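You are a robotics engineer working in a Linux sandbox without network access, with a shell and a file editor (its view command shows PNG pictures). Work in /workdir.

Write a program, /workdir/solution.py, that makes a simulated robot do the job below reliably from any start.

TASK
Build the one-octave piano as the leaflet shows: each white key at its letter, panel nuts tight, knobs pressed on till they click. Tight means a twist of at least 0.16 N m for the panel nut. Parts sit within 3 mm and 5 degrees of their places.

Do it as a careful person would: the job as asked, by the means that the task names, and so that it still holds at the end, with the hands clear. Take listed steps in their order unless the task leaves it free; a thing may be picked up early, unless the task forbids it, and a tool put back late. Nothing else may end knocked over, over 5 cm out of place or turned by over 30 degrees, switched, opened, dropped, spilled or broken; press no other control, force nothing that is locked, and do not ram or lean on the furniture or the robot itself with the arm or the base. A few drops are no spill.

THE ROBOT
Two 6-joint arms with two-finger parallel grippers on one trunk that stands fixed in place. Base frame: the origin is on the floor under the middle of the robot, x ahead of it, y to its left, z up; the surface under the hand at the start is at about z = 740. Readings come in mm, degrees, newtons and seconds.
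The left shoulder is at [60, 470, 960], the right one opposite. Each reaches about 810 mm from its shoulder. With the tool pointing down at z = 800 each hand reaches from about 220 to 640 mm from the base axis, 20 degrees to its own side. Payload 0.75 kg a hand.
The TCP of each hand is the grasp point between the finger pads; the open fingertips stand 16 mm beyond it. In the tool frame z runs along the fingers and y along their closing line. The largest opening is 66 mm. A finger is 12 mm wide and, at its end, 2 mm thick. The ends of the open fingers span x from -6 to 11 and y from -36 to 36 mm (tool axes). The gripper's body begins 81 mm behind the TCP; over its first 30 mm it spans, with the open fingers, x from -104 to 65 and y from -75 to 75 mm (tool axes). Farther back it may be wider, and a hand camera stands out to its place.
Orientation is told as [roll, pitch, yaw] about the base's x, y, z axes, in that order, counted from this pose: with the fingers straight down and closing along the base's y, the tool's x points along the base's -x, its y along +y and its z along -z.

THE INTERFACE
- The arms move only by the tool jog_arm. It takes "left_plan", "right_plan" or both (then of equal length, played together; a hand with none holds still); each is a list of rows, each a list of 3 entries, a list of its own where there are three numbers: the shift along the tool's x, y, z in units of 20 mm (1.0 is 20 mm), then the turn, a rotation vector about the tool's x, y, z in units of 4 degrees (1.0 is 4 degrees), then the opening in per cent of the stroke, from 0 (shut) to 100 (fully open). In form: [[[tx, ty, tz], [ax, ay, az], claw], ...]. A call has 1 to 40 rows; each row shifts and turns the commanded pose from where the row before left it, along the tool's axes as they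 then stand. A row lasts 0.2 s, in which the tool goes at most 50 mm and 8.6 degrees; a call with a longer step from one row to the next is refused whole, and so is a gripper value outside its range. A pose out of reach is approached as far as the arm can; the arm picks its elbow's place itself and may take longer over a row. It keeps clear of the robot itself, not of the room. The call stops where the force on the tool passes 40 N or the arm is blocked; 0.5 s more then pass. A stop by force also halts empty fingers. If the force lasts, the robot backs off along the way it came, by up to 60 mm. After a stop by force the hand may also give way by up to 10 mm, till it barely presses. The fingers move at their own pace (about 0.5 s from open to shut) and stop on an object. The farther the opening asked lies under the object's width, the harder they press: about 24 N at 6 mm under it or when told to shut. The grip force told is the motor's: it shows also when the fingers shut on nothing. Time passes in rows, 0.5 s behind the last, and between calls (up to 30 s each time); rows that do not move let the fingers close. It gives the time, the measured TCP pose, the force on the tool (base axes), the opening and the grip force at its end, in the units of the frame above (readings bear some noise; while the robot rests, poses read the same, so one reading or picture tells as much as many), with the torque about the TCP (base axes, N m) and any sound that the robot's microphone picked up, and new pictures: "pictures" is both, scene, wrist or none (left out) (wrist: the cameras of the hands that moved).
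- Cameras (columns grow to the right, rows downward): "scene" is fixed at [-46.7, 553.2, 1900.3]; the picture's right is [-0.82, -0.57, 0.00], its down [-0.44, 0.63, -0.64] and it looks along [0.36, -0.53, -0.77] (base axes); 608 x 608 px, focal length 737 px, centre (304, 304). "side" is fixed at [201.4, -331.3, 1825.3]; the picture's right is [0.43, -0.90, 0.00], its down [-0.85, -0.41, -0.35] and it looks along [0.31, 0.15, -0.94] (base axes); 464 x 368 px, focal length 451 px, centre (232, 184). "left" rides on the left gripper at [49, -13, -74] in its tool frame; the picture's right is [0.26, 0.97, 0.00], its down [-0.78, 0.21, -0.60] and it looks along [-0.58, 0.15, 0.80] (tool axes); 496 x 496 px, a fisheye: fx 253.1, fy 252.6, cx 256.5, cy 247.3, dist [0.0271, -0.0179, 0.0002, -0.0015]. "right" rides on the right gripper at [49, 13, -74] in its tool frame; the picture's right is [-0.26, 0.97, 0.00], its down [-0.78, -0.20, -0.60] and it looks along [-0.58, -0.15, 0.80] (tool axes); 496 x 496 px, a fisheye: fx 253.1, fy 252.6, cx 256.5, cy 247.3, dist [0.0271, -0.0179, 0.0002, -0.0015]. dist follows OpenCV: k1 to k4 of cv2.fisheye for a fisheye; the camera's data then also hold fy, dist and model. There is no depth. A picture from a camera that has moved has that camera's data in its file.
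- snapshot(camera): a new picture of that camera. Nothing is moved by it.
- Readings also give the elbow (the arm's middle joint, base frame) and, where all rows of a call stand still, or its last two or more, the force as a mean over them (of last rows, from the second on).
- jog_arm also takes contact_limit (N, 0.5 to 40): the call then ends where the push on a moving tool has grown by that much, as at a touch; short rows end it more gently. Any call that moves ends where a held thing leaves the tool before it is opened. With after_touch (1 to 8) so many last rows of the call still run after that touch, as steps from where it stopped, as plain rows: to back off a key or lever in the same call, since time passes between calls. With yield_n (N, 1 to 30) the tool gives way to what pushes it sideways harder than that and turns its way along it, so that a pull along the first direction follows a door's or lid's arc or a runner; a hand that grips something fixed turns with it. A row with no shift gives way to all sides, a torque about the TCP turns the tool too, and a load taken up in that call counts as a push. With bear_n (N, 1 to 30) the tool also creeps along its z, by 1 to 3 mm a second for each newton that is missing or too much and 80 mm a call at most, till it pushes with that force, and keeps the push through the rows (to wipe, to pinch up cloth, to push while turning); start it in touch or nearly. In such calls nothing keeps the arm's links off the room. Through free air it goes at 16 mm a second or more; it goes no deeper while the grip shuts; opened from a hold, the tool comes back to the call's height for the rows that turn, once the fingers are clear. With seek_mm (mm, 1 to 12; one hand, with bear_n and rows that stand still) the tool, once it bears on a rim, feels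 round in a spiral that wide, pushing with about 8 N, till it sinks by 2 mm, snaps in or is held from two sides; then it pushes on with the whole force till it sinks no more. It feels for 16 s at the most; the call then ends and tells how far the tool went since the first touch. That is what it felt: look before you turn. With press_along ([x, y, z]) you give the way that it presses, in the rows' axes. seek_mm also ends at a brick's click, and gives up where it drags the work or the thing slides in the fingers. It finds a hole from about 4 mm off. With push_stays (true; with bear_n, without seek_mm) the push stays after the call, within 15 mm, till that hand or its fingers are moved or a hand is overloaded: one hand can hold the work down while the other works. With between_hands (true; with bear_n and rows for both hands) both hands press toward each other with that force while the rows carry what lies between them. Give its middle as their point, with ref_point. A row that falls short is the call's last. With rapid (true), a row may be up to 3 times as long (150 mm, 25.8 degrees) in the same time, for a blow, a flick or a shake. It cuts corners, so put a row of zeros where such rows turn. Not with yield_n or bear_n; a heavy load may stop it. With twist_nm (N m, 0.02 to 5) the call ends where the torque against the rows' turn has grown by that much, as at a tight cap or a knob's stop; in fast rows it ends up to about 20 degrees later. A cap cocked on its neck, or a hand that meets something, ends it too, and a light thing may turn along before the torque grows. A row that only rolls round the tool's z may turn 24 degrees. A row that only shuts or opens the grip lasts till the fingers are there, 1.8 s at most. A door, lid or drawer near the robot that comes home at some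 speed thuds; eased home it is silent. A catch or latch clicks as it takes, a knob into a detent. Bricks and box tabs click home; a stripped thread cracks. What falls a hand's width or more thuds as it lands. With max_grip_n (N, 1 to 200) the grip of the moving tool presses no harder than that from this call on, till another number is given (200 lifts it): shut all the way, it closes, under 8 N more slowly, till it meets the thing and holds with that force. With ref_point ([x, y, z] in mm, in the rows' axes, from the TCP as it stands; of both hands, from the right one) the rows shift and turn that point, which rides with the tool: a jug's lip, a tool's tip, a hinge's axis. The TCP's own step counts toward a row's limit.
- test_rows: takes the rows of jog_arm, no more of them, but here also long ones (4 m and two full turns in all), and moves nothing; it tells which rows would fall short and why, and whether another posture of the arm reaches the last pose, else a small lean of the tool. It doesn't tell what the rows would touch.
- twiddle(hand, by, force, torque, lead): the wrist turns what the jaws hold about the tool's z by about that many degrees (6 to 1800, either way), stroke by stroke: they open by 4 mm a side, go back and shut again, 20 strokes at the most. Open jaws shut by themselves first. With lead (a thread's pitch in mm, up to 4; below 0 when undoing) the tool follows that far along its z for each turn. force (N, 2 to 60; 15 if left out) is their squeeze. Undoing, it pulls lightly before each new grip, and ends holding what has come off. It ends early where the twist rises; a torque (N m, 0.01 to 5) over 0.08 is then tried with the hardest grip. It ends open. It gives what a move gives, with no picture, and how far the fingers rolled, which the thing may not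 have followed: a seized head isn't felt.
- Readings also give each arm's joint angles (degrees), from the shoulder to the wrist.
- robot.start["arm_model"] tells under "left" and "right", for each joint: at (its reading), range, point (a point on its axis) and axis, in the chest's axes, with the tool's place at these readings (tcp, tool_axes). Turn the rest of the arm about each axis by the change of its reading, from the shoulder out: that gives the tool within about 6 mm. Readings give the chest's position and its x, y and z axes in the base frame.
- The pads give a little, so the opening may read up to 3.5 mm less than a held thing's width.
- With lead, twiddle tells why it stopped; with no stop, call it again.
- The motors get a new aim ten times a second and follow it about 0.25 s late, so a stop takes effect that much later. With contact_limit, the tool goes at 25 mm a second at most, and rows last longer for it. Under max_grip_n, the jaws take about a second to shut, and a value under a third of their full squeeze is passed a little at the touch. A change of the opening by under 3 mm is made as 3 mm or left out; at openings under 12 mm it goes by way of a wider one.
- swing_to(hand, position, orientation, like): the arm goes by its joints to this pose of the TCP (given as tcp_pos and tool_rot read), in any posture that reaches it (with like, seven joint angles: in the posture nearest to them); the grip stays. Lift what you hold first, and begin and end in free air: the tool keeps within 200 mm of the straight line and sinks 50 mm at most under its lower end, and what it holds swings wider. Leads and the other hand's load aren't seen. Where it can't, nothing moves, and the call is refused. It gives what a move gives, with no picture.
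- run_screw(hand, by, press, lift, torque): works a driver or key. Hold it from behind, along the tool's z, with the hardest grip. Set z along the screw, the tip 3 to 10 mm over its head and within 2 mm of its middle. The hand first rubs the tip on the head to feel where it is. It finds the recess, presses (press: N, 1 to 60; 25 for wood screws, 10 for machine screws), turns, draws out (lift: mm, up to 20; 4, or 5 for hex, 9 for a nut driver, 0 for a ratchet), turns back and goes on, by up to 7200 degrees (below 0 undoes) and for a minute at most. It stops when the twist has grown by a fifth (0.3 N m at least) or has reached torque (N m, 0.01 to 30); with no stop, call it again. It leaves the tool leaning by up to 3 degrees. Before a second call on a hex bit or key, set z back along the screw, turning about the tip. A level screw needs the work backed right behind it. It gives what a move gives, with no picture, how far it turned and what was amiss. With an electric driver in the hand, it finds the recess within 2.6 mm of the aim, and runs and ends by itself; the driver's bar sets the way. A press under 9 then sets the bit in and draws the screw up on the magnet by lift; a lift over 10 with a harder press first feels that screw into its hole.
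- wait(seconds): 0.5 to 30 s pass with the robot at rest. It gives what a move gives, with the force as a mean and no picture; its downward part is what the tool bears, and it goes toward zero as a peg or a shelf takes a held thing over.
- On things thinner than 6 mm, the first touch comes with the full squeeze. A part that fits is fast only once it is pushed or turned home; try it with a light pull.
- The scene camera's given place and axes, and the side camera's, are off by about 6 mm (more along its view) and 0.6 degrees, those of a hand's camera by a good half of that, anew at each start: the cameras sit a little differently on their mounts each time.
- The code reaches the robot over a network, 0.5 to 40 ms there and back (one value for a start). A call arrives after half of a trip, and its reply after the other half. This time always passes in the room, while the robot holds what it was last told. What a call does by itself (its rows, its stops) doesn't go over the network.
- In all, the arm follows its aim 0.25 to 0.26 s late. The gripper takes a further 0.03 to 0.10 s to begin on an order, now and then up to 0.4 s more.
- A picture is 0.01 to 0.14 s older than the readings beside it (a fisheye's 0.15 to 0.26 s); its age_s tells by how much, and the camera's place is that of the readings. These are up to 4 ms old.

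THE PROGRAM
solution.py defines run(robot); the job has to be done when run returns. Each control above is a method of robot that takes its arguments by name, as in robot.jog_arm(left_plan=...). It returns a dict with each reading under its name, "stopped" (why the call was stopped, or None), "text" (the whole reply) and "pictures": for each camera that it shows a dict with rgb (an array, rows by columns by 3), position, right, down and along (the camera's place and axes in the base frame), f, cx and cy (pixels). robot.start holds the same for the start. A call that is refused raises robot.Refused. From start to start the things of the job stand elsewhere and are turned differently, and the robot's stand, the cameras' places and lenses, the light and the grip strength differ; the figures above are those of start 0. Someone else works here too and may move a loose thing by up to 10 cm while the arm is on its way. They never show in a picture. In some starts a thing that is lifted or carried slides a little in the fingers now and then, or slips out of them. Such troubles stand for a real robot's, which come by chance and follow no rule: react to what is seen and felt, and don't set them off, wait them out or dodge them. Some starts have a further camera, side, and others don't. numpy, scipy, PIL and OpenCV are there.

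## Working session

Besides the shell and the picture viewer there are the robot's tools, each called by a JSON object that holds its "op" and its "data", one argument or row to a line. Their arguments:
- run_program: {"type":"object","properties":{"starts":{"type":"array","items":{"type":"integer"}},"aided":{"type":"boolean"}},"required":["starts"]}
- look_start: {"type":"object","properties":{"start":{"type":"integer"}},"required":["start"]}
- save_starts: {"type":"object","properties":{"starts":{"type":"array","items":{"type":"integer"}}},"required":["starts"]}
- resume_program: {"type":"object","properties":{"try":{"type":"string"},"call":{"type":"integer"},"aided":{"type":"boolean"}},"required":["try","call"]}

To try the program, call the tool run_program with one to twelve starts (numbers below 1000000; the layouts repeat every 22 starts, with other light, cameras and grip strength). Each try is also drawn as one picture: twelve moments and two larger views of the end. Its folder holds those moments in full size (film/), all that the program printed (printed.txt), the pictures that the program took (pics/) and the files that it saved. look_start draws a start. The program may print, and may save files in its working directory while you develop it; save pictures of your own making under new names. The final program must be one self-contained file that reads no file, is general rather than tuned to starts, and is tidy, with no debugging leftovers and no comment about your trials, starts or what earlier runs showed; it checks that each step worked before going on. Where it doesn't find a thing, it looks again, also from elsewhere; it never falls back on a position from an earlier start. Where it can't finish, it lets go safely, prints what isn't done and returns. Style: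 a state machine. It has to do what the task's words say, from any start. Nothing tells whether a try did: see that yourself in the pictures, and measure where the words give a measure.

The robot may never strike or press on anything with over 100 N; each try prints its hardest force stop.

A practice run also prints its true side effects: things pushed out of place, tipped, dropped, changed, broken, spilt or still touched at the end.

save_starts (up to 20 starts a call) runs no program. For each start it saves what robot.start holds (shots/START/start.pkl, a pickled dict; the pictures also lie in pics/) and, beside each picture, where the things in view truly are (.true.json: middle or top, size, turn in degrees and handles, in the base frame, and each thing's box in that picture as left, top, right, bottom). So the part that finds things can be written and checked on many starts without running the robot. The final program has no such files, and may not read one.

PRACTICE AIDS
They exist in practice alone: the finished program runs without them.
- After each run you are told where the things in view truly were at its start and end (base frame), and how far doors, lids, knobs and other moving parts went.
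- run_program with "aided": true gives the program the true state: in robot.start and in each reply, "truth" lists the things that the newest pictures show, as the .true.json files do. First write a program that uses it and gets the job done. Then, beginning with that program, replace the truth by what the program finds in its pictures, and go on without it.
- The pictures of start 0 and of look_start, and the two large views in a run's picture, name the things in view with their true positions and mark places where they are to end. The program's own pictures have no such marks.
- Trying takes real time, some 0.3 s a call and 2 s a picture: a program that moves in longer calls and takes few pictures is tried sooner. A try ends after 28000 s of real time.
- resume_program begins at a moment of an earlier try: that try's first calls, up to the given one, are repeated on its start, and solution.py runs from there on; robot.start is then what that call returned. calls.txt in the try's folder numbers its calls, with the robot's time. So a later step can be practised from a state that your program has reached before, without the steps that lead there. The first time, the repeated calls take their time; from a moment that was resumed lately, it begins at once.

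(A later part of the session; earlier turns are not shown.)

```bash
cd /workdir; cat lib/50_arm.py lib/70_job.py
```

```text
# ---------------------------------------------------------------- moving an arm

TIP = np.array([3.7, 0.0, 16.0])


class Trouble(Exception):
    """A step did not work."""


def line(side, start, end, step):
    """Poses on the straight way between two tool poses, turning the way round that the wrist can."""
    D = Rotation.from_matrix(end[:3, :3] @ start[:3, :3].T)
    change = inverse(side, end) - inverse(side, start)
    spin = math.degrees(2 * math.atan2(*D.as_quat()[2:]))
    spin += 360 * round((change[0] - change[5] - spin) / 360)
    swing = untwist(turn(2, -spin) @ frame(D.as_matrix()))
    n = int(max(norm(end[:3, 3] - start[:3, 3]) / step, math.hypot(spin, norm(swing)) / min(5.0, step / 3))) + 1
    return [frame((turn(2, u * spin) @ twist(u * swing) @ start)[:3, :3], start[:3, 3] + u * (end[:3, 3] - start[:3, 3]))
            for u in np.arange(1, n + 1) / n]


def angles_of(T):
    return Rotation.from_matrix((T @ DOWN)[:3, :3]).as_euler('xyz', degrees=True)


def pose_from(position, angles):
    return frame(Rotation.from_euler('xyz', angles, degrees=True).as_matrix(), position) @ DOWN


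def on_grid(T):
    """A pose as coarse as the robot keeps its command."""
    return pose_from(T[:3, 3].round(1), angles_of(T).round(2))


class Arm:
    """Drives one soft arm to true poses.  It aims beyond each joint's sag and friction, and learns both."""
    FULL_GAP = 66.0
    ROCK = np.array([0.6, 0.7, 0.0])

    def __init__(self, robot, world, side):
        self.robot, self.world, self.side, self.hand = robot, world, side, world.hands[side]
        self.sag = np.array([0.0, -1.0, -0.42, 0.0, 0.0, 0.0])
        self.friction = np.array([0.15, 0.72, 0.4, 0.1, 0.1, 0.1])
        self.opening, self.reply, self.doubt = self.FULL_GAP, robot.start, 1.0
        self.aim, self.aim_known, self.rows_sent = self.reading(robot.start, side), False, 0

    @staticmethod
    def reading(reply, side):
        return pose_from(reply[side + '_tcp_pos'], reply[side + '_tool_rot'])

    @property
    def pose(self):
        return self.hand.pose

    @property
    def gap(self):
        return self.reply[self.side + '_finger_gap']

    def call(self, control, **arguments):
        self.reply = getattr(self.robot, control)(**arguments)
        self.world.moved(self.hand, inverse(self.side, self.reading(self.reply, self.side)))
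        return self.reply

    def lose_aim(self):
        """After a call that steered by itself, the commanded pose can only be guessed."""
        self.aim, self.aim_known = on_grid(forward(self.side, self.hand.q + self.sag)), False

    def regain_aim(self):
        """Command a pose outright, where the hand stands; this also clears what rounding has added up."""
        self.aim, self.aim_known, self.rows_sent = on_grid(forward(self.side, self.hand.q + self.sag)), True, 0
        self.call('swing_to', hand=self.side, position=self.aim[:3, 3].tolist(), orientation=angles_of(self.aim).tolist(),
                  like=list(self.reply[self.side + '_joint angles']))

    def row(self, step=np.zeros(6)):
        step = np.r_[step[:3].round(1), step[3:].round(2)]
        self.aim, self.rows_sent = on_grid(self.aim @ twist(step)), self.rows_sent + step.any()
        return [(step[:3] / 20).tolist(), (step[3:] / 4).tolist(), 100 * float(min(self.opening / self.FULL_GAP, 1))]

    def send(self, aims, rest, picture=False, **options):
        """Play commanded poses as rows, and some rows of rest; True if they all ran."""
        rows = []
        for aim in aims:
            step = untwist(inv(self.aim) @ aim)
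            for left in range(int(max(norm(step[:3]) / 48, norm(step[3:]) / 8.3)) + 1, 0, -1):
                rows.append(self.row(untwist(inv(self.aim) @ aim) / left))
        rows += [self.row()] * rest
        while rows:
            batch, rows = rows[:40], rows[40:]
            self.call('jog_arm', **{self.side + '_plan': batch}, pictures='wrist' if picture and not rows else 'none', **options)
            if self.reply['stopped']:
                self.lose_aim()
                return False
        return True

    def follow(self, poses, picture=False, free=True):
        """Lead the tool through true poses.  In free air, where it comes to rest teaches sag and friction."""
        q = np.vstack([self.hand.q, self.hand.readings_for(np.array(poses))])
        way = np.clip((q[1:] - q[np.maximum(np.arange(len(poses)) - 1, 0)]) / 0.04, -1, 1)
        aims = [forward(self.side, v) for v in q[1:] + self.sag + way * self.friction]
        if not self.send(aims, 2 if picture else 1, picture):
            raise Trouble(f'the {self.side} arm was stopped ({self.reply["stopped"]})')
        self.doubt = min(self.doubt + 0.15 + np.abs(q[-1] - q[0])[:3].sum() / 20, 1.5)
        if free:
            steady = np.abs(q[-1] - q[max(len(q) - 3, 0)])[:3].min() > 0.1 and len(poses) < 4
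            gain = self.doubt / (self.doubt + 1) if steady else 0.25
            short = gain * np.clip(q[-1] - self.hand.q, -0.6, 0.6) * (np.abs(way[-1]) > 0.9)
            self.doubt *= 1 - gain * steady
            self.sag += 0.7 * short
            self.friction = np.clip(self.friction + 0.3 * short * way[-1], (0.05, 0.4, 0.2, 0.03, 0.03, 0.03), (0.3, 1.3, 0.7, 0.2, 0.2, 0.2))

    def move(self, *goals, step=20.0, picture=False, free=True):
        """Go straight from goal to goal, slowing down before the last."""
        poses = [self.pose]
        for goal in goals:
            poses += line(self.side, poses[-1], goal, step)
        last = untwist(inv(poses[-1]) @ poses[-2])
        if norm(last[:3]) > 5 or norm(last[3:]) > 1.5:
            poses[-1:-1] = [poses[-1] @ twist(u * last) for u in (0.35, 0.08)]
        self.follow(poses[1:], picture, free)

    def rocked(self, pose, notches, point=TIP):
        """A pose tipped about a point of the tool.  One notch more at each step keeps every joint turning, so that none sticks."""
        pivot = apply(pose, point)
        return shift(*pivot) @ twist(np.r_[0, 0, 0, turn(2, self.hand.q[0])[:3, :3] @ self.ROCK * notches]) @ shift(*-pivot) @ pose

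    def step_to(self, goal, picture=False, free=True):
        """A short, exact move."""
        self.follow([self.pose @ twist(0.55 * untwist(inv(self.pose) @ goal)), goal], picture, free)

    def miss(self, goal, points=TIP):
        """How far these points of the tool lie from where the goal has them."""
        return apply(self.pose, points) - apply(goal, points)

    def set_opening(self, opening, picture=False):
        self.opening = opening
        self.send([], 6, picture)

    def view(self):
        """The newest picture of this hand."""
        pictures = self.reply['pictures'] if self.side in self.reply['pictures'] else self.robot.snapshot(camera=self.side)['pictures']
        return View(pictures[self.side])


# ---------------------------------------------------------------- the job

State = enum.Enum('State', 'SURVEY CHOOSE FIND PULL PICK SET_DOWN FIT SCREW PRESS CHECK RECOVER FINISH')
PARK = dict(left=shift(300, 400, 950) @ DOWN, right=shift(330, -400, 950) @ DOWN)
VIEWPOINTS = dict(right=((380, -170), (490, -200), (540, -340), (560, -480), (370, -480), (290, -340), (280, -150)),
                  left=((380, 70), (490, 110), (590, 210), (450, 250), (310, 230), (280, 60)))
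FIT_HEIGHTS = dict(board=(22, 9), white=(29, 15), black=(29, 15), panel=(30, 22))
FINGERTIPS = TIP + [(-25, 0, 0), (25, 0, 0)]


class Job:
    """The state machine.  Each state is a method that does one step, checks it and names the next state."""

    def __init__(self, robot):
        self.world = World({side: inverse(side, Arm.reading(robot.start, side)) for side in SHOULDER})
        self.arms = {side: Arm(robot, self.world, side) for side in SHOULDER}
        self.planner = Planner(self.world)
        self.todo, self.state = list(LEAFLET), State.SURVEY
        self.arm = self.thing = self.leg = self.tug = None
        self.count = Counter()

    def step(self):
        try:
            self.state = getattr(self, self.state.name.lower())()
        except Trouble as trouble:
            print(f'{self.todo[0].name}: {trouble}')
            self.state = State.RECOVER

    # ---- helpers

    @property
    def held(self):
        return self.thing if self.thing is not None and self.arm is not None and self.thing.parent is self.arm.hand else None

    def spent(self, what, limit):
        """Count one more attempt for the present part; True if that is one too many."""
        self.count[self.todo[0], what] += 1
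        return self.count[self.todo[0], what] > limit

    def use(self, side):
        """Take this arm into use, with the other one out of its way."""
        if self.arm is not None and self.arm.side != side:
            self.travel(PARK[self.arm.side])
        self.arm = self.arms[side]
        return self.arm

    def travel(self, goal, picture=False):
        way = self.planner.way(self.arm.side, goal, self.arm.opening if self.held is None else self.arm.gap, self.held)
        if not self.arm.aim_known:
            self.arm.move(way[0], step=10, free=False)
            self.arm.regain_aim()
        self.arm.move(*way, picture=picture)

    def look(self, focus=None):
        view = self.arm.view()
        view.hide_hand(self.arm.hand.mount, self.arm.gap)
        if self.held:
            self.world.loosen(self.held, (0.3, 0.1, 0.3, 0.1, 0.6, 0.1), inv(self.held.local) @ shift(*TIP))
        return self.world.look(self.arm.hand, view, focus)

    def viewpoint(self, side, place, yaw, height):
        return self.planner.within_reach(side, shift(*place, TABLE_Z + height) @ turn(2, yaw) @ DOWN)

    def come_down(self, thing, grip, opening):
        """Look at a thing from above and put the open fingers round it; False if it is not as planned."""
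        arm, planned, part = self.arm, thing.pose, thing.part
        arm.opening = Arm.FULL_GAP
        self.travel(self.planner.hover(arm.side, planned @ grip.tool, arm.opening), picture=True)
        self.look(thing)
        if not thing.found or thing.part is not part or norm(apply(thing.pose, skin(part.shape)) - apply(planned, skin(part.shape))).max() > 12:
            return False
        goal, arm.opening = thing.pose @ grip.tool, opening
        above = raised(goal, min(26.0, part.shape.hi[2] + 4 - apply(grip.tool, TIP)[2]))
        arm.move(frame(above[:3, :3], (*above[:2, 3], arm.pose[2, 3] - 4)), above, step=8)
        arm.settle(above, FINGERTIPS, 1.2)
        arm.move(goal, step=5)
        arm.settle(goal, FINGERTIPS, 1.2, 3)
        if arm.miss(goal, FINGERTIPS) > 3:
            raise Trouble(f'the fingers did not get down round the {part.name}')
        return True

    def shut(self, grip):
        self.arm.set_opening(0)
        if not grip.width - 4.5 < self.arm.gap < grip.span + 2.5:
            raise Trouble(f'the fingers shut to {self.arm.gap:.1f} mm')

    def let_go(self, parent, play):
        """Open the fingers a little and leave the held part where it is."""
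        thing = self.held
        self.world.attach(thing, parent)
        self.arm.set_opening(self.leg.grip.width + play)
        self.arm.move(raised(self.arm.pose, 14), step=4, free=False)

    # ---- states

    def survey(self):
        """Look over the table with both hands, learning where each camera sits."""
        for arm in self.arms.values():
            arm.regain_aim()
        self.arms['left'].move(PARK['left'])
        for side, places in VIEWPOINTS.items():
            arm, shots = self.use(side), []
            before = self.world.save()
            for place in places:
                arm.move(self.viewpoint(side, place, 0, 190), step=30, picture=True)
                shots.append((arm.hand.q, arm.view()))
            self.world.restore(before)
            arm.hand.mount = calibrate_mount([view for _, view in shots], inv(forward(side, shots[0][0])) @ shots[0][1].told, arm.gap)
            cameras = []
            for q, view in shots:
                self.world.moved(arm.hand, q)
                view.hide_hand(arm.hand.mount, arm.gap)
                self.world.look(arm.hand, view)
                cameras.append((view, arm.hand.camera))
            if side == 'right':
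                self.world.find_wall(cameras[2:])
        return State.FIND

    def find(self):
        """Look from other places for whatever is missing."""
        for yaw, height in ((-60, 150), (60, 170), (0, 130)):
            for side in sorted(VIEWPOINTS, key=lambda s: s != self.arm.side):
                for place in VIEWPOINTS[side]:
                    if all(t.found for t in self.world.things):
                        self.world.note_fixtures()
                        return State.CHOOSE
                    self.use(side).opening = Arm.FULL_GAP
                    self.travel(self.viewpoint(side, place, yaw, height), picture=True)
                    self.look()
        return State.FINISH

    def choose(self):
        """Decide what the next part needs: a search, a nearer case or a pick."""
        if not self.todo or self.spent('choice', 20):
            return State.FINISH
        part, world = self.todo[0], self.world
        self.thing = world.thing(part)
        if not (world.case.found and self.thing.found):
            return State.FIND
        stretch = self.planner.stretch(world.case.pose[None], self.todo if part is PANEL else [part])[0]
        if stretch > EASY_REACH + (50 if part is BOARD else 12) and self.thing.parent is None and not self.spent('pull', 6):
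            self.tug = self.planner.pull(self.todo)
            if self.tug:
                return State.PULL
        self.leg = self.planner.leg(self.thing)
        return State.PICK if self.leg else State.FINISH

    def pull(self):
        """Draw the case toward the right arm by one of its walls."""
        arm, case = self.use('right'), self.world.case
        grip, opening, poses = self.tug
        planned = case.pose
        if not self.come_down(case, grip, opening):
            return State.CHOOSE
        self.shut(grip)
        start, tip = case.pose, apply(arm.pose, TIP)
        arm.move(*[start @ inv(planned) @ T @ grip.tool for T in poses[:12]], step=7, free=False)
        arm.follow([frame((start @ inv(planned) @ poses[:12][-1] @ grip.tool)[:3, :3], arm.pose[:3, 3])], free=False)
        moved = (apply(arm.pose, TIP) - tip) * (1, 1, 0)
        arm.set_opening(opening)
        self.world.put(case, self.planner.slide(start, apply(grip.tool, TIP)[:2], yaw_of(frame(np.outer(moved, (1, 0, 0)))), norm(moved) / 28)[-1],
                       (5, 5, 0.05, 0.02, 0.02, 3))
        arm.move(raised(arm.pose, 20), step=6, free=False)
        arm.opening = Arm.FULL_GAP
        self.travel(self.viewpoint('right', case.pose[:2, 3] - (30, 20), 0, 130), picture=True)
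        self.look(case)
        return State.CHOOSE

    def pick(self):
        """Take the part."""
        arm, thing, grip = self.use(self.leg.side), self.thing, self.leg.grip
        if not self.come_down(thing, grip, self.leg.opening):
            return State.CHOOSE
        self.shut(grip)
        askew = grip.span != grip.width
        seen = untwist(inv(arm.pose @ shift(*TIP)) @ thing.pose @ grip.tool @ shift(*TIP)) * (1, 0, 1, 0, 1, 0)
        self.world.put(thing, arm.pose @ shift(*TIP) @ twist(seen) @ shift(*-TIP) @ inv(grip.held), np.zeros(6), arm.hand)
        self.world.loosen(thing, np.multiply((1, 0.4, 1, 1, 1.5, 1), 4 if askew else 1), grip.held @ shift(*TIP))
        arm.move(raised(arm.pose, 10), step=4, free=False)
        return State.FIT if self.leg.spot is None else State.SET_DOWN

    def set_down(self):
        """Lay the held part on a free spot of the table."""
        arm, thing, spot = self.arm, self.thing, self.leg.spot
        self.travel(raised(spot, 32) @ inv(thing.local), picture=True)
        self.look(thing)
        above = raised(spot, 5) @ inv(thing.local)
        arm.move(above, step=8)
        arm.settle(above, FINGERTIPS, 1.2, 3)
        arm.move(raised(above, -5.5), step=3, free=False)
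        self.let_go(None, 9)
        self.world.put(thing, on_table(*thing.pose[:2, 3], yaw_of(thing.pose)), (1.5, 1.5, 0.05, 0.02, 0.02, 1.5))
        return State.CHOOSE

    def fit(self):
        """Line the held part up over its seat by sight and lower it."""
        arm, thing, case = self.arm, self.thing, self.world.case
        part = thing.part

        def goal(height):
            return case.pose @ raised(part.seat, height) @ inv(thing.local)

        def ends():
            axis = np.argmax(part.shape.hi - part.shape.lo)
            return apply(thing.local, np.outer((-0.85, 0.85), np.eye(3)[axis]) * part.shape.hi)

        high, low = FIT_HEIGHTS[part.kind]
        self.travel(goal(high + 6), picture=True)
        self.look(thing)
        arm.move(goal(high), step=5)
        arm.settle(goal(high), ends(), 1.2)
        arm.move(goal(low), step=4, picture=True)
        self.look(thing)
        arm.settle(goal(low), ends(), 0.4, 10)
        drop = self.planner.seat_costs(thing, [self.leg.grip._replace(tool=inv(thing.local))])[1][0]
        for height in np.linspace(low, drop, int((low - drop) / 2.5) + 2)[1:]:
            arm.follow([goal(height)], free=False)
            self.trace(height, goal(height), ends())
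        arm.stay(2, picture=True)
        self.look(thing)
        self.let_go(case, RELEASE)
        return State.CHECK

    def trace(self, *a):
        pass

    def check(self):
        """See that the part sits in its seat."""
        arm, thing, case = self.arm, self.thing, self.world.case
        self.world.put(thing, case.pose @ thing.part.seat, (1.2, 1.2, 2, 2, 2, 1.5), case)
        above = self.planner.hover('right', thing.pose @ self.leg.grip.held, Arm.FULL_GAP)
        arm.move(raised(arm.pose, 10), step=8)
        arm.opening = Arm.FULL_GAP
        arm.move(above, picture=True)
        self.look(thing)
        self.trace('seated', untwist(inv(thing.part.seat) @ thing.local))
        self.todo.pop(0)
        return State.CHOOSE

    def recover(self):
        return State.FINISH

    def finish(self):
        if self.todo:
            print('Not done:', ', '.join(part.name for part in self.todo))


def run(robot):
    job = Job(robot)
    while job.state:
        job.step()
```

```bash
cd /workdir; cat lib/20_vision.py lib/30_arm_model.py
```

```text
# ---------------------------------------------------------------- pictures

LENS_RADIUS = 282
FINGER_WIRE = np.array([(17.9, 20.1, -28.6), (8.67, 1.75, 16), (8.67, 0, 16), (-1.26, 0, 16), (-17.8, 4.5, -30.6)])
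FINGER_HULLS = [[(8.7, 0, 16), (8.7, 1.8, 16), (-1.3, 0, 16), (-1.3, 1.8, 16),
                 (20.5, 25.6, -41), (20.5, 4, -41), (-26, 5, -54), (-26, 25, -54)],
                [(x, y, z) for x, z in arc(16.5, -48, 11, 11, 0, 360, 12) for y in (5.5, 27)],
                list(itertools.product((-24, 20.5), (5.5, 25.6), (-54, -74)))]


class View:
    """One picture of a hand camera, with its fisheye lens and a mask of the pixels that show the room."""

    def __init__(self, data):
        self.rgb = np.asarray(data['rgb'], np.float32)
        self.focal, self.centre = np.array([data['f'], data['fy']]), np.array([data['cx'], data['cy']])
        self.dist, self.size = data['dist'], np.array(self.rgb.shape[1::-1])
        u, _, vt = np.linalg.svd(np.array([data['right'], data['down'], data['along']]).T)
        self.told = frame(u @ vt, data['position'])
        self.angles = np.linspace(0, 1.5, 600)
        self.free = np.zeros(self.rgb.shape[:2], np.uint8)
        cv2.circle(self.free, tuple(int(c) for c in self.centre), LENS_RADIUS, 1, -1)
        self.free[:2] = self.free[-2:] = self.free[:, :2] = self.free[:, -2:] = 0
        self.blurred = {0: self.rgb}

    def bend(self, t):
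        k, s = self.dist, t * t
        return t * (1 + s * (k[0] + s * (k[1] + s * (k[2] + s * k[3]))))

    def project(self, X):
        r = np.hypot(X[..., :1], X[..., 1:2]) + 1e-9
        return X[..., :2] * (self.bend(np.minimum(np.arctan2(r, X[..., 2:]), 1.5)) / r) * self.focal + self.centre

    def rays(self, uv):
        m = (uv - self.centre) / self.focal
        r = np.hypot(m[..., :1], m[..., 1:]) + 1e-9
        t = np.interp(r, self.bend(self.angles), self.angles)
        return np.concatenate([m / r * np.sin(t), np.cos(t)], -1)

    def sees(self, uv):
        x, y = (np.clip(uv[..., i] + 0.5, 0, self.size[i] - 1).astype(int) for i in (0, 1))
        return self.free[y, x] > 0

    def colours(self, uv, blur=0):
        if blur not in self.blurred:
            self.blurred[blur] = cv2.GaussianBlur(self.rgb, (0, 0), blur)
        return cv2.remap(self.blurred[blur], uv.astype(np.float32), None, cv2.INTER_CUBIC, borderMode=cv2.BORDER_REPLICATE)

    def hide_hand(self, mount, gap):
        rows, columns = np.indices(self.size[::-1] // 4) * 4 + 1.5
        body = self.rays(np.dstack([columns, rows])) @ mount[2, :3] < 0.17
        mask = cv2.resize(body.astype(np.uint8), tuple(self.size), interpolation=cv2.INTER_NEAREST)
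        for hull in FINGER_HULLS:
            P, u = np.array(hull) + (0, gap / 2, 0), np.linspace(0, 0.5, 4)[:, None, None, None]
            P = (P * u + P[:, None] * (1 - u)).reshape(-1, 3)
            for side in (-1, 1):
                uv = self.project(apply(inv(mount), P * (1, side, 1)))
                cv2.fillConvexPoly(mask, cv2.convexHull(np.round(uv).astype(np.int32)), 1)
        self.free[cv2.dilate(mask, np.ones((7, 7), np.uint8)) > 0] = 0


def calibrate_mount(views, told, gap):
    """The camera's true pose on the tool, from the outline of the open fingers."""
    points, ahead, sides = [], [], []
    for side in (-1, 1):
        wire = (FINGER_WIRE + (0, gap / 2, 0)) * (1, side, 1)
        for a, u in ((0, np.linspace(0.06, 0.94, 14)), (2, np.linspace(0.15, 0.85, 5)), (3, np.linspace(0.06, 0.94, 14))):
            points += [wire[a] + k * (wire[a + 1] - wire[a]) for k in u]
            ahead += [wire[a] + (k + 0.01) * (wire[a + 1] - wire[a]) for k in u]
            sides += [[side]] * len(u)

    def image(v, P=np.array(points)):
        return views[0].project(apply(inv(told @ twist(v)), P))

    def brightness(uv, blur):
        return np.mean([view.colours(uv, blur).mean(2) for view in views], 0)

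    along = image(np.zeros(6), np.array(ahead)) - image(np.zeros(6))
    normal = along[:, ::-1] * (-1, 1) * sides / norm(along)[:, None]
    guesses = [np.array([x, y, z, 0, 0, 0]) for x in range(-12, 13) for y in range(-12, 13) for z in (-5, 0, 5)]
    uv = np.array([image(v) for v in guesses])
    step = np.sqrt(np.abs(brightness(uv + 3 * normal, 1.5)) + 1) - np.sqrt(np.abs(brightness(uv - 3 * normal, 1.5)) + 1)
    v = guesses[np.clip(step, -1, 2.5).sum(1).argmax()]
    for reach in (8, 5, 3, 2):
        offsets, uv = np.arange(-reach, reach + 0.1, 0.25), image(v)
        slope = 4 * np.gradient(brightness(uv[:, None] + offsets[:, None] * normal[:, None], 0.7), axis=1)
        best = offsets[slope.argmax(1)]
        weight, edge = np.clip(slope.max(1) / 8, 0, 1) * (np.abs(best) < reach - 0.2), uv + best[:, None] * normal
        v = least_squares(lambda v: np.r_[((image(v) - edge) * normal).sum(1) * weight / 0.3, v / (6, 6, 7, 0.5, 0.5, 0.5)],
                          v, loss='soft_l1', x_scale='jac').x
    return told @ twist(v)


def render(scene, rays):
    """Cast rays (camera axes) into a list of (shape, pose in the camera); give distance, thing and face."""
    far, thing, face = np.full(len(rays), np.inf), np.full(len(rays), -1), np.zeros(len(rays), int)
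    for i, (shape, T) in enumerate(scene):
        middle = apply(T, shape.middle)
        room = middle @ middle - shape.radius ** 2
        k = np.flatnonzero(rays @ middle > (math.sqrt(room) if room > 0 else -np.inf))
        if len(k):
            t, f = shape.cast(inv(T)[:3, 3], rays[k] @ T[:3, :3])
            nearer = t < far[k]
            k = k[nearer]
            far[k], thing[k], face[k] = t[nearer], i, f[nearer]
    return far, thing, face


def palette(scene):
    """Expected colour of every face of the scene (the table's comes first) and each thing's first row."""
    parts = [np.array([PAINT['table']], float)] + [shape.faces for shape, _ in scene]
    return np.vstack(parts), np.r_[np.cumsum([len(p) for p in parts])[:-1], 0]


class Probes:
    """Short lines across the edges that a scene should show, each matched along itself with the picture."""
    HALF = 8

    def __init__(self, view, scene, which, scale, reach, learn=False):
        self.place(view, scene, which, scale)
        wide = int(round(2 * reach / scale))
        self.shifts = np.arange(-wide, wide + 1) * scale / 2
        self.score, self.strength = np.zeros((len(self.uv), len(self.shifts))), np.zeros(len(self.uv))
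        if len(self.uv):
            self.match(view, scene, scale, wide, learn)

    def place(self, view, scene, which, scale):
        """Choose the edge points that are in sight, and find how their pictures move with their things."""
        rows = []
        for i in which:
            shape, T = scene[i]
            P, tangent, trust = shape.outline(inv(T)[:3, 3])
            X = apply(T, P)
            uv = view.project(X)
            along = view.project(X + 0.1 * tangent @ T[:3, :3].T) - uv
            length = norm(along)
            k = np.flatnonzero(view.sees(uv) & (X[:, 2] > 5) & (length > 0.03 * view.focal[0] / norm(X)))
            normal = along[k, ::-1] * (-1, 1) / length[k, None]
            heading = np.arctan2(normal[:, 1], normal[:, 0]) % np.pi // (np.pi / 4)
            slope = 10 * ((view.project(X[k, None] + 0.1 * T[:3, :3].T) - uv[k, None]) * normal[:, None]).sum(2)
            rows.append(np.c_[uv[k], normal, norm(X[k]), np.full(len(k), i), heading, trust[k],
                              slope, np.radians(np.cross(P[k], slope))])
        A = np.vstack(rows)
        sides = A[:, None, :2] + np.array([[-0.3], [0.3]]) * A[:, None, 2:4]
        far, thing, _ = (v.reshape(-1, 2) for v in render(scene, view.rays(sides).reshape(-1, 3)))
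        A = A[(np.abs(far.min(1) - A[:, 4]) < 0.6 + 0.012 * A[:, 4]) & (thing == A[:, 5:6]).any(1)]
        cell = np.c_[A[:, :2] // max(4, 2 * scale), A[:, 5:7]] @ (1e6, 1e3, 10, 1)
        A = A[np.unique(cell, return_index=True)[1]]
        A = A[view.sees(A[:, None, :2] + scale * np.array([[-3], [0], [3]]) * A[:, None, 2:4]).all(1)]
        self.uv, self.normal, self.thing, self.trust, self.slope = A[:, :2], A[:, 2:4], A[:, 5].astype(int), A[:, 7], A[:, 8:]

    def match(self, view, scene, scale, wide, learn):
        """Correlate the expected colour steps with the picture at every shift."""
        half, n = self.HALF, len(self.uv)
        line = self.uv[:, None] + (np.arange(-half - wide, half + wide)[:, None] + 0.5) * scale / 2 * self.normal[:, None]
        _, thing, face = render(scene, view.rays(line[:, wide:-wide]).reshape(-1, 3))
        colours, first = palette(scene)
        ids = (first[thing] + face).reshape(n, -1)
        aside = self.normal[:, None, ::-1] * (-1, 1) * scale
        seen = sum(view.colours(line + k * aside, 0 if scale <= 1 else 0.6 * scale) for k in (-1, 0, 1)) / 3
        if learn:
            here, pure = seen[:, wide:-wide], np.zeros(ids.shape, bool)
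            pure[:, 3:-3] = (ids[:, 3:-3] == ids[:, :-6]) & (ids[:, 3:-3] == ids[:, 6:])
            total = np.stack([np.bincount(ids[pure], here[pure][:, c], len(colours)) for c in range(3)], 1)
            colours = total + 4 * colours * here.mean((0, 1)) / colours[ids].mean((0, 1))
            colours /= np.bincount(ids[pure], minlength=len(colours))[:, None] + 4
        model = gaussian_filter1d(colours[ids], 1.7, axis=1, mode='nearest')
        window = np.exp(-0.5 * (np.arange(1 - half, half) / 3.6) ** 2)
        expected = np.diff(model, axis=1) / (model.mean((1, 2)) + 8)[:, None, None]
        level = uniform_filter1d(seen.mean(2), 2 * half, axis=1)[:, half:half + 2 * wide + 1] + 8
        slopes = np.diff(gaussian_filter1d(seen, 0.8, axis=1), axis=1)
        power = (expected ** 2).sum(2) @ window
        match = np.einsum('nsck,nkc->ns', sliding_window_view(slopes, len(window), axis=1), expected * window[:, None]) / level
        found = sliding_window_view((slopes ** 2).sum(2), len(window), axis=1) @ window / level ** 2
        self.score = 1.12 * match / np.sqrt((power[:, None] + 1e-3) * (found + 0.25 * power[:, None] + 1e-3))
        self.score *= view.sees(line[:, half:half + 2 * wide + 1])
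        self.strength = self.trust * power / (power + 0.012)

    def nearest(self, at, spread):
        """The best match of each probe near the given shifts: its shift and its weight."""
        n, s = np.arange(len(at)), self.score
        peak = np.zeros(s.shape, bool)
        peak[:, 1:-1] = (s[:, 1:-1] >= s[:, :-2]) & (s[:, 1:-1] > s[:, 2:])
        quality = np.clip((s - 0.35) / 0.45, 0, 1.2) * peak
        k = np.clip((quality * np.exp(-0.5 * ((self.shifts - at[:, None]) / spread) ** 2)).argmax(1), 1, len(self.shifts) - 2)
        a, b, c = s[n, k - 1], s[n, k], s[n, k + 1]
        found = self.shifts[k] + np.clip(0.5 * (c - a) / np.maximum(2 * b - a - c, 1e-6), -0.5, 0.5) * (self.shifts[1] - self.shifts[0])
        return found, np.minimum(quality[n, k], 1) * self.strength / (1 + ((found - at) / (0.6 * spread)) ** 2) ** 2

    def agreement(self, at, i):
        """Which share of a thing's edges the picture bears out at these shifts, and how many there are."""
        mine = self.thing == i
        count = self.strength[mine].sum()
        return self.nearest(at, 3.0)[1][mine].sum() / (count + 1), count

    def best_of(self, twists, count):
        """The twists of a single thing that bring its edges onto the best matches."""
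        k = np.round((twists @ self.slope.T - self.shifts[0]) / (self.shifts[1] - self.shifts[0])).astype(int)
        gain = np.pad(np.clip(self.score, 0, 1) ** 2 * self.strength[:, None], ((0, 0), (1, 1)))
        return twists[np.argsort(-gain[np.arange(len(gain)), np.clip(k + 1, 0, gain.shape[1] - 1)].sum(1))[:count]]


STAGES = ((4, 24), (2, 10), (1, 4.5))


def spreads(scale, reach):
    return np.geomspace(0.7 * reach, 0.9 * scale, 5)


def fit(view, shape, T, sigma, others=(), scatter=False):
    """Fit one shape from the pose T in the camera, known to sigma; give pose, agreement and edge count."""
    start, stiffness = T, np.diag(1 / np.square(sigma))
    doubt = 2 * (max(sigma[:3]) + math.radians(max(sigma[3:])) * shape.radius) * view.focal[0] / norm(T[:3, 3])
    for (scale, reach), finer in zip(STAGES + STAGES[-1:], (14, 5, 0, 0)):
        if doubt < finer:
            continue
        probes = Probes(view, [(shape, T), *others], [0], scale, reach)
        J, v, prior = probes.slope, np.zeros(6), untwist(inv(start) @ T)
        if len(J) < 4:
            return T, 0.0, 0.0
        if scatter:
            v, scatter = probes.best_of(np.random.default_rng(0).normal(size=(3000, 6)) * sigma, 1)[0], False
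            reach = 3 * scale
        for spread in spreads(scale, reach):
            found, w = probes.nearest(J @ v, spread)
            weighted = J.T * w / scale ** 2
            v = np.linalg.solve(weighted @ J + stiffness, weighted @ found - stiffness @ prior)
        T = T @ twist(v)
    return (T, *probes.agreement(J @ v, 0))


def tone_of(rgb):
    """Colours on a scale where shadows count little and hue much."""
    level = np.log(np.maximum(rgb, 0) + 12)
    return 2.2 * level - 1.6 * level.mean(-1, keepdims=True)


def likeness(view, shape, T, box, others=()):
    """How well the colours inside a box (x0, x1, y0, y1, z) of a shape correlate with the picture."""
    X = np.stack(np.broadcast_arrays(np.linspace(box[0], box[1], 36), np.linspace(box[2], box[3], 36)[:, None], box[4]), -1)
    X, scene = apply(T, X), [(shape, T), *others]
    uv = view.project(X)
    _, thing, face = render(scene, (X / norm(X)[..., None]).reshape(-1, 3))
    colours, first = palette(scene)
    pixel = np.maximum(norm(uv[18, 1] - uv[18, 0]), 0.1), np.maximum(norm(uv[1, 18] - uv[0, 18]), 0.1)
    model = cv2.GaussianBlur(colours[first[thing] + face].reshape(36, 36, 3), (0, 0), 0.9 / pixel[0], sigmaY=0.9 / pixel[1])
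    ok = view.sees(uv)
    if ok.mean() < 0.7:
        return 0.0
    a, b = (c[ok] - c[ok].mean(0) for c in (tone_of(model), tone_of(view.colours(uv, 0.6))))
    return (a * b).sum() / math.sqrt((a * a).sum() * (b * b).sum() + 1e-6)


class TopView:
    """A picture laid flat on the table, as colour contrast, with the known things wiped out."""
    PITCH, RANGE = 2.0, 280.0

    def __init__(self, view, camera, scene, height):
        self.origin = np.r_[camera[:2, 3] + 90 * camera[:2, 2], TABLE_Z + height]
        ticks = np.arange(-self.RANGE, self.RANGE + 1, self.PITCH)
        W = np.stack(np.broadcast_arrays(ticks, ticks[:, None], 0), -1) + self.origin
        X = apply(inv(camera), W)
        uv, distance = view.project(X), norm(X)
        taken = render(scene, (X / distance[..., None]).reshape(-1, 3))[1].reshape(distance.shape) >= 0
        clear = view.sees(uv) & (camera[2, 3] - self.origin[2] > 0.5 * distance)
        self.clear = clear & (cv2.dilate(taken.astype(np.uint8), np.ones((3, 3), np.uint8)) == 0)
        tone = tone_of(view.colours(uv, 0.6))
        weight = self.clear[..., None].astype(np.float32)
        tone = (tone - np.median(tone[self.clear], 0) if self.clear.any() else tone) * weight
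        around = cv2.blur(tone, (21, 21)) / (cv2.blur(weight, (21, 21))[..., None] + 0.05)
        self.image = (tone + (1 - weight) * around).astype(np.float32)

    def template(self, shape):
        x, y = (np.arange(-n, n + 1) * self.PITCH for n in np.round((shape.hi[:2] + 7) / self.PITCH))
        X = np.stack(np.broadcast_arrays(x, y[:, None], -2000.0), -1).reshape(-1, 3)
        far, face = shape.cast(np.array([0, 0, 2000.0]), X / norm(X)[:, None])
        colours = np.where(np.isfinite(far)[:, None], shape.faces[face], PAINT['table']).reshape(len(y), len(x), 3)
        tone = cv2.GaussianBlur(tone_of(colours), (0, 0), 0.8)
        tone = (tone + tone[::-1, ::-1]) / 2
        return (tone - tone.mean((0, 1))).astype(np.float32)

    def candidates(self, shape, count, least=0.4):
        """The places (x, y, yaw up to a half turn) that look most like the shape from above."""
        template, n = self.template(shape), len(self.image)
        size, power = template.shape[1::-1], float((template ** 2).sum())
        best, best_yaw = np.zeros((n, n), np.float32), np.zeros((n, n))
        for yaw in [0] if shape.round else range(0, 180, 10):
            M = cv2.getRotationMatrix2D(((n - 1) / 2, (n - 1) / 2), yaw, 1)
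            image = cv2.warpAffine(self.image, M, (n, n))
            match = np.zeros((n, n), np.float32)
            match[size[1] // 2:-(size[1] // 2), size[0] // 2:-(size[0] // 2)] = cv2.matchTemplate(image, template, cv2.TM_CCORR)
            energy = cv2.transform(cv2.blur(image ** 2, size) - cv2.blur(image, size) ** 2, np.ones((1, 3))) * size[0] * size[1]
            score = cv2.warpAffine(match / np.sqrt(power * (np.maximum(energy, 0) + 0.2 * power)), M, (n, n), flags=cv2.WARP_INVERSE_MAP)
            best_yaw[score > best] = yaw
            best = np.maximum(best, score)
        best *= cv2.dilate(self.clear.astype(np.uint8), np.ones((9, 9), np.uint8))
        places = []
        while len(places) < count and best.max() > least:
            row, column = np.unravel_index(best.argmax(), best.shape)
            places.append((*(self.origin[:2] + np.array([column, row]) * self.PITCH - self.RANGE), best_yaw[row, column]))
            box = cv2.boxPoints(((float(column), float(row)), size, best_yaw[row, column]))
            cv2.fillConvexPoly(best, np.round(box).astype(np.int32), 0)
        return places


# ---------------------------------------------------------------- the arm's geometry

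SHOULDER = dict(left=np.array([60.0, 470.0, 960.0]), right=np.array([60.0, -470.0, 960.0]))
UPPER_ARM, FOREARM, HAND = (59.55, 0.0, 300.0), 300.0, 199.8
UPPER_LENGTH, UPPER_ANGLE = math.hypot(*UPPER_ARM), math.degrees(math.atan2(UPPER_ARM[0], UPPER_ARM[2]))
JOINT_LOW, JOINT_HIGH = np.array([-100, -60, 24, -100, 9, -170]), np.array([100, 69.3, 165, 100, 122, 170])


def forward(side, q):
    """The tool's pose at the six joint angles."""
    elbow = shift(*SHOULDER[side]) @ turn(2, q[0]) @ turn(1, q[1]) @ shift(*UPPER_ARM)
    return elbow @ turn(1, q[2]) @ shift(z=FOREARM) @ turn(2, q[3]) @ turn(1, q[4]) @ turn(2, q[5]) @ shift(z=HAND)


def jacobian(side, q):
    """The twists of the tool, in its own axes, for one degree of each joint."""
    back = inv(forward(side, q))
    return np.stack([untwist(back @ forward(side, q + 0.01 * e)) / 0.01 for e in np.eye(6)], 1)


def inverse(side, T):
    """The joint angles that bring the tool to each pose T, or as near as the stretched arm comes."""
    x, y, z = np.moveaxis(T[..., :3, 3] - HAND * T[..., :3, 2] - SHOULDER[side], -1, 0)
    span = np.clip(np.sqrt(x * x + y * y + z * z), 50, UPPER_LENGTH + FOREARM - 1e-6)
    bend = np.arccos((span ** 2 - UPPER_LENGTH ** 2 - FOREARM ** 2) / (2 * UPPER_LENGTH * FOREARM))
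    rise = np.arccos((span ** 2 + UPPER_LENGTH ** 2 - FOREARM ** 2) / (2 * span * UPPER_LENGTH))
    waist, shoulder = np.arctan2(y, x), np.arctan2(np.hypot(x, y), z) - rise
    c, s, cp, sp = (f(angle)[..., None] for angle in (waist, shoulder + bend) for f in (np.cos, np.sin))
    out, across = c * T[..., 0, :3] + s * T[..., 1, :3], c * T[..., 1, :3] - s * T[..., 0, :3]
    down, along = cp * out - sp * T[..., 2, :3], sp * out + cp * T[..., 2, :3]
    wrist = np.arctan2(across[..., 2], down[..., 2]), np.arccos(np.clip(along[..., 2], -1, 1)), np.arctan2(along[..., 1], -along[..., 0])
    return np.degrees(np.stack([waist, shoulder, bend, *wrist], -1)) + (0, -UPPER_ANGLE, UPPER_ANGLE, 0, 0, 0)
```

```bash
cd /workdir; cat lib/40_world.py
```

```text
# ---------------------------------------------------------------- what is where

JOINT_DOUBT = np.array([0.6, 0.7, 0.7, 2.5, 2.5, 3.0])
STAND_DOUBT = np.array([4.5, 4.5, 3.0, 0.35, 0.35, 0.0])
POSTURE_DOUBT = np.array([0.7, 0.7, 0.9, 0.22, 0.22, 0.12])
READING_DOUBT = np.array([0.15, 0.15, 0.12, 0.05, 0.05, 0.05])
FREE = 1e3
LYING = np.array([FREE, FREE, 0.1, 0.05, 0.05, FREE])


class Hand:
    """The true pose of a tool: the readings with steady errors of stand and joints, and a rest that changes with posture."""

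    def __init__(self, side, slot, q):
        self.side, self.slot, self.q = side, slice(slot, slot + 18), q
        self.errors, self.mount, self.parent = np.zeros((3, 6)), None, None
        self.shoulder = shift(*SHOULDER[side])

    @property
    def stand(self):
        return self.shoulder @ twist(self.errors[0]) @ inv(self.shoulder)

    @property
    def pose(self):
        return self.stand @ forward(self.side, self.q + self.errors[1]) @ twist(self.errors[2])

    @property
    def camera(self):
        return self.pose @ self.mount

    def readings_for(self, T):
        return inverse(self.side, inv(self.stand) @ T @ inv(twist(self.errors[2]))) - self.errors[1]

    def freedom(self):
        return np.hstack([adjoint(inv(self.pose) @ self.shoulder), jacobian(self.side, self.q + self.errors[1]), np.eye(6)])

    def correct(self, change):
        self.errors = self.errors + change.reshape(3, 6)


class Thing:
    """A piece of the kit, with its pose on the table, in a hand or in the case."""

    def __init__(self, part, slot):
        self.part, self.slot = part, slice(slot, slot + 6)
        self.parent, self.local, self.found = None, None, False
        self.agreement, self.edges, self.misses = 0.0, 0.0, 0
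        self.letters, self.nearest = np.zeros(len(WHITES)), np.inf

    @property
    def shape(self):
        return self.part.shape

    @property
    def pose(self):
        return self.local if self.parent is None else self.parent.pose @ self.local

    @property
    def least_edges(self):
        return 6 if self.shape.round else 0.3 * self.shape.radius

    def freedom(self):
        return np.eye(6)

    def correct(self, change):
        if self.local is not None:
            self.local = self.local @ twist(change)


class World:
    """One Kalman filter over the errors of both arms and the poses of all things."""

    def __init__(self, joints):
        self.hands = {side: Hand(side, 18 * i, q) for i, (side, q) in enumerate(joints.items())}
        self.things = [Thing(part, 36 + 6 * i) for i, part in enumerate([CASE, *LEAFLET])]
        self.case = self.things[0]
        self.nodes = [*self.hands.values(), *self.things]
        self.P = np.diag(np.r_[np.tile(np.r_[STAND_DOUBT, JOINT_DOUBT, POSTURE_DOUBT], 2), np.zeros(6 * len(self.things))] ** 2)
        self.fixtures, self.front, self.case_at_first = {}, None, None

    def thing(self, part):
        return next(t for t in self.things if t.part is part)

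    def seated(self):
        return [t for t in self.things if t.found and t.parent is self.case]

    def obstacles(self, without=()):
        """Shapes and poses of all that a hand must not touch."""
        things = [t for t in self.things if t.found and t not in without]
        pins = [(PINS, self.case.pose)] if self.case in things else []
        return [(t.shape, t.pose) for t in things] + pins + [f for f in self.fixtures.items() if f[0] not in without]

    def note_fixtures(self):
        """Where the parts first lay tells where the table reaches and where battens and leaflet stand."""
        panel, case = self.thing(PANEL), self.case.pose
        if self.case_at_first is None:
            self.case_at_first = case
            self.fixtures[LEAFLET_STAND] = on_table(case[0, 3] + CASE.shape.hi[1] + 35, case[1, 3], 0)
        if panel.found and BATTENS not in self.fixtures:
            self.fixtures[BATTENS] = panel.pose
        if not self.seated():
            self.front = min(apply(t.pose, t.shape.edges[:, :3])[:, 0].min() for t in self.things if t.found) + 5

    # ---- the filter

    def sway(self, node):
        """How the state's errors move a hand or thing, as a twist of the base frame."""
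        S = np.zeros((6, len(self.P)))
        while node is not None:
            S[:, node.slot] = adjoint(node.pose) @ node.freedom()
            node = node.parent
        return S

    def relative(self, thing, other_sway):
        return adjoint(inv(thing.pose)) @ (self.sway(thing) - other_sway)

    def correct(self, change):
        for node in self.nodes:
            node.correct(change[node.slot])

    def save(self):
        return self.P.copy(), [dict(vars(node)) for node in self.nodes]

    def restore(self, saved):
        self.P = saved[0].copy()
        for node, fields in zip(self.nodes, saved[1]):
            vars(node).update(fields)

    def gain(self, H, information):
        return self.P @ H.T @ np.linalg.inv(np.eye(len(H)) + information @ H @ self.P @ H.T)

    def shrink(self, H, information):
        self.P = self.P - self.gain(H, information) @ information @ H @ self.P
        self.P = (self.P + self.P.T) / 2

    def tell(self, thing, pose, sigma, against=None):
        """Take in that a thing has this pose, to sigma in its own axes, against a hand, a thing or the table."""
        information, total = np.diag(1 / np.square(sigma)), np.zeros(len(self.P))
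        for _ in range(3):
            H = self.relative(thing, self.sway(against))
            error = untwist(inv(thing.pose) @ (pose if against is None else against.pose @ pose))
            change = self.gain(H, information) @ information @ (error + H @ total) - total
            self.correct(change)
            total += change
        self.shrink(H, information)

    def loosen(self, thing, sigma, about=np.eye(4)):
        """A thing may have moved by sigma, in the axes of a frame that is given in its own."""
        A = adjoint(about) * sigma
        self.P[thing.slot, thing.slot] += A @ A.T

    def put(self, thing, pose, sigma, parent=None):
        """Forget what was known of a thing's pose and begin anew."""
        self.P[thing.slot, :] = self.P[:, thing.slot] = 0
        thing.parent, thing.local = parent, pose if parent is None else inv(parent.pose) @ pose
        thing.found, thing.misses = True, 0
        self.loosen(thing, sigma)

    def attach(self, thing, parent):
        """From now on the thing moves with this hand or thing, or lies still."""
        A = np.eye(len(self.P))
        A[thing.slot] = self.relative(thing, self.sway(parent))
        self.P = A @ self.P @ A.T
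        thing.parent, thing.local = parent, thing.pose if parent is None else inv(parent.pose) @ thing.pose

    def moved(self, hand, q):
        step = untwist(inv(forward(hand.side, hand.q)) @ forward(hand.side, q))
        keep, rest = math.exp(-norm(step[:3]) / 120 - norm(step[3:]) / 30), slice(hand.slot.stop - 6, hand.slot.stop)
        hand.q, hand.errors = q, hand.errors * [[1], [1], [keep]]
        self.P[rest, :] *= keep
        self.P[:, rest] *= keep
        self.P[rest, rest] += np.diag((1 - keep ** 2) * POSTURE_DOUBT ** 2 + READING_DOUBT ** 2)

    # ---- pictures

    def scene(self, hand, things):
        back = inv(hand.camera)
        return [(t.shape, back @ t.pose) for t in things]

    def others(self, hand, thing=None):
        return self.scene(hand, [t for t in self.things if t.found and t is not thing])

    def look(self, hand, view, focus=None):
        """Take in a picture, catch up with what has slid, drop what has gone and seek what is missing."""
        if not (self.observe(hand, view) if self.case.found else self.find_case(hand, view)) and not self.case.found:
            return False
        changed = False
        for thing in self.things:
            if thing.found and thing.edges > thing.least_edges and thing.agreement < (0.5 if thing is focus else 0.3):
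                changed |= self.catch_up(hand, view, thing, thing is focus)
            elif thing.edges > thing.least_edges:
                thing.misses = 0
        for thing in self.things:
            if thing.found and thing.parent is None and thing.agreement > 0.4:
                changed |= self.read_letter(hand, view, thing)
        if self.search(hand, view) or changed:
            self.observe(hand, view)
        return True

    def catch_up(self, hand, view, thing, urgent):
        """Seek a thing that the picture does not bear out, close to where it was; True if its state changed."""
        sigma = (2.5, 2.5, 2.5, 5, 3, 3) if thing.parent is not None else (5, 7, 0.3, 0.1, 0.1, 5)
        T, agreement, edges = fit(view, thing.shape, inv(hand.camera) @ thing.pose, sigma, self.others(hand, thing), scatter=True)
        if agreement > max(0.45, thing.agreement + 0.12) and edges > thing.least_edges:
            self.put(thing, hand.camera @ T, np.multiply(sigma, 0.3), thing.parent)
            return True
        thing.misses += (thing.agreement < 0.3) * (2 if urgent else 1)
        thing.found = thing.misses < 2 or thing.parent is not None
        return not thing.found

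    def find_wall(self, views):
        """The dark joint between table and wall, from pictures with their cameras' poses."""
        x, y = np.arange(330, 750, 5.0), np.arange(-800, -540, 2.0)
        valleys = []
        for view, camera in views:
            uv = view.project(apply(inv(camera), np.stack(np.broadcast_arrays(x[:, None], y, TABLE_Z), -1)))
            level = np.ma.array(np.log(view.colours(uv, 0.6).mean(2).clip(0) + 5), mask=~view.sees(uv))
            valleys.append(2 * level[:, 8:-8] - level[:, 16:] - level[:, :-16])
        depth = np.ma.median(np.ma.vstack(valleys), 0).filled(0)
        if depth.min() < -0.2:
            self.fixtures[WALL] = on_table(500, y[8 + depth.argmin()], 0)

    def observe(self, hand, view):
        """Take in a picture, from other guesses too if the camera's place is doubtful; True if the picture fits."""
        before, best, rng = self.save(), (-1.0, None), np.random.default_rng(0)
        guess, (variance, axes) = np.zeros(len(self.P)), np.linalg.eigh(self.P)
        for _ in range(14):
            quality, doubtful = self.refine(hand, view, guess)
            if not doubtful or quality > 0.62:
                return quality > 0.4
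            best = max(best, (quality, self.save()), key=lambda b: b[0])
            self.restore(before)
            guess = axes @ (np.sqrt(np.abs(variance)) * rng.normal(size=len(guess)))
        if best[0] > 0.5:
            self.restore(best[1])
        return best[0] > 0.5

    def refine(self, hand, view, guess):
        """Fit all found things to a picture.  Give the share of edges that agree, and whether most began far off."""
        things, total, doubtful = [t for t in self.things if t.found], guess.copy(), None
        self.correct(guess)
        for t in self.things:
            t.agreement = t.edges = 0.0
        for (scale, reach), finer in zip((*STAGES, (1, 2.5)), (10, 4, 0, 0)):
            scene, sway, last = self.scene(hand, things), self.sway(hand), reach < 3
            H = np.array([self.relative(t, sway) for t in things])
            distance = np.array([max(norm(apply(T, shape.middle)), 80) for shape, T in scene])
            variance = np.einsum('tij,tij->ti', H @ self.P, H) * [[1] * 3 + [math.radians(t.shape.radius) ** 2] * 3 for t in things]
            doubt = 2 * np.sqrt(np.abs(variance.sum(1))) * view.focal[0] / distance
            which = [i for i, t in enumerate(things) if doubt[i] >= finer and distance[i] < 520 and not (last and t.agreement < 0.3)]
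            doubtful = doubt[distance < 520].min(initial=np.inf) > 10 if doubtful is None else doubtful
            if not which:
                continue
            probes = Probes(view, scene, which, scale, reach, learn=last)
            stack, change = H[which].reshape(-1, len(self.P)), np.zeros(len(self.P))
            for spread in spreads(scale, reach):
                found, w = probes.nearest((probes.slope * (H @ change)[probes.thing]).sum(1), spread)
                blocks = [self.evidence(probes, i, found, w / scale ** 2, distance[i]) for i in which]
                information = block_diag(*[b[:, :6] for b in blocks])
                pull = np.concatenate([b[:, 6] for b in blocks])
                change = self.gain(stack, information) @ (pull + information @ stack @ total) - total
            if last:
                self.shrink(stack, information)
            elif scale == 1:
                at = (probes.slope * (H @ change)[probes.thing]).sum(1)
                for i in which:
                    things[i].agreement, things[i].edges = probes.agreement(at, i)
            self.correct(change)
            total += change
        return sum(t.agreement * t.edges for t in things) / (sum(t.edges for t in things) + 10), doubtful

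    @staticmethod
    def evidence(probes, i, found, w, distance):
        """Information matrix and pull of one thing's edges, held to what the shape's own errors allow."""
        mine = probes.thing == i
        J = probes.slope[mine]
        block = (J.T * w[mine]) @ np.c_[J, found[mine]] * 5 / (1 + probes.strength[mine].sum() / 30)
        floor = np.array([0.05 + 0.0015 * distance] * 3 + [0.08] * 3) ** 2
        return np.linalg.solve(np.eye(6) + block[:, :6] * floor, block)

    def find_case(self, hand, view):
        """Find the case in a picture whose camera is known only roughly; True if that worked."""
        before = self.save()
        for (x, y, yaw), half in itertools.product(TopView(view, hand.camera, [], 20).candidates(CASE.shape, 2, 0.3), (0, 180)):
            self.put(self.case, on_table(x, y, yaw + half), (15, 15, 0.05, 0.02, 0.02, 4))
            if self.observe(hand, view) and self.case.agreement > 0.58 and self.case.edges > 150:
                return True
            self.restore(before)
        return False

    def search(self, hand, view):
        """Look through a picture for the things that are missing; True if any turned up."""
        news, tops = False, {}
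        for kind in dict.fromkeys(t.part.kind for t in self.things if not t.found):
            missing = [t for t in self.things if t.part.kind == kind and not t.found]
            z = BATTEN_HEIGHT if kind == 'panel' else 0
            height = 22 if kind in ('case', 'panel') else 10
            if height not in tops:
                tops[height] = TopView(view, hand.camera, self.others(hand), height)
            for x, y, yaw in tops[height].candidates(missing[0].shape, len(missing) + 2):
                best = self.examine(hand, view, missing[0].part, on_table(x, y, yaw, z)) if missing else None
                if best and best[0].kind == kind:
                    part, pose = best
                    thing = next((t for t in missing if t.part is part), missing[0])
                    missing.remove(thing)
                    self.put(thing, pose @ shift(tail_x(part) - tail_x(thing.part)), (3, 3, 0.05, 0.02, 0.02, 2))
                    thing.letters, thing.nearest = np.zeros(len(WHITES)), np.inf
                    self.read_letter(hand, view, thing)
                    news, tops = True, {}
        return news

    def examine(self, hand, view, part, guess):
        """The part and pose that a place in the picture shows, or None."""
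        camera, others, best = hand.camera, self.others(hand), (0.0, None, None)
        variants = [WHITES[i] for i in (0, 1, 2, 7)] if part.kind == 'white' else [NUTS[0], *KNOBS] if part.shape.round else [part]
        for variant, half in itertools.product(variants, (0,) if part.shape.round else (0, 180)):
            start = inv(camera) @ guess @ turn(2, half) @ shift(-0.7 * tail_x(variant))
            T, agreement, edges = fit(view, variant.shape, start, (5, 7, 0.5, 0.2, 0.2, 5), others, scatter=True)
            lo, hi = variant.shape.lo - 4, variant.shape.hi + 4
            score = agreement + likeness(view, variant.shape, T, (lo[0], hi[0], lo[1], hi[1], min(hi[2] - 4, 12)), others)
            if edges > 0.5 * variant.shape.radius * 200 / norm(T[:3, 3]) and score > best[0]:
                best = score, variant, camera @ T
        if best[0] < 1.2:
            return None
        return best[1], on_table(*best[2][:2, 3], yaw_of(best[2]), guess[2, 3] - TABLE_Z)

    def read_letter(self, hand, view, thing):
        """Weigh the letters that a loose white key may bear, and share them out anew; True if any changed."""
        T = inv(hand.camera) @ thing.pose
        letter = apply(T, [(x, y, KEY_HEIGHT) for x in (-6, 6) for y in (-57, -45)])
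        distance = norm(letter.mean(0))
        if thing.part.kind != 'white' or distance > 0.85 * thing.nearest or not view.sees(view.project(letter)).all():
            return False
        others, scores = self.others(hand, thing), []
        for part in WHITES:
            fitted, agreement, _ = fit(view, part.shape, T @ shift(tail_x(thing.part) - tail_x(part)), (1, 1.5, 0.5, 0.2, 0.2, 1), others)
            scores.append(agreement + likeness(view, part.shape, fitted, (-9, 9, -60, -42, KEY_HEIGHT), others))
        thing.letters += (np.array(scores) - max(scores)) * (200 / distance) ** 2
        thing.nearest = min(thing.nearest, distance)
        loose = [t for t in self.things if t.part.kind == 'white' and t.parent is None]
        parts = [t.part for t in loose]
        votes = [[t.letters[WHITE_NAMES.index(p.name)] * t.found for p in parts] for t in loose]
        for t, k in zip(loose, linear_sum_assignment(votes, maximize=True)[1]):
            if t.found and parts[k] is not t.part:
                t.local = t.local @ shift(tail_x(t.part) - tail_x(parts[k]))
                self.loosen(t, (1.5, 0.5, 0, 0, 0, 1))
            t.part = parts[k]
        return parts != [t.part for t in loose]
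```

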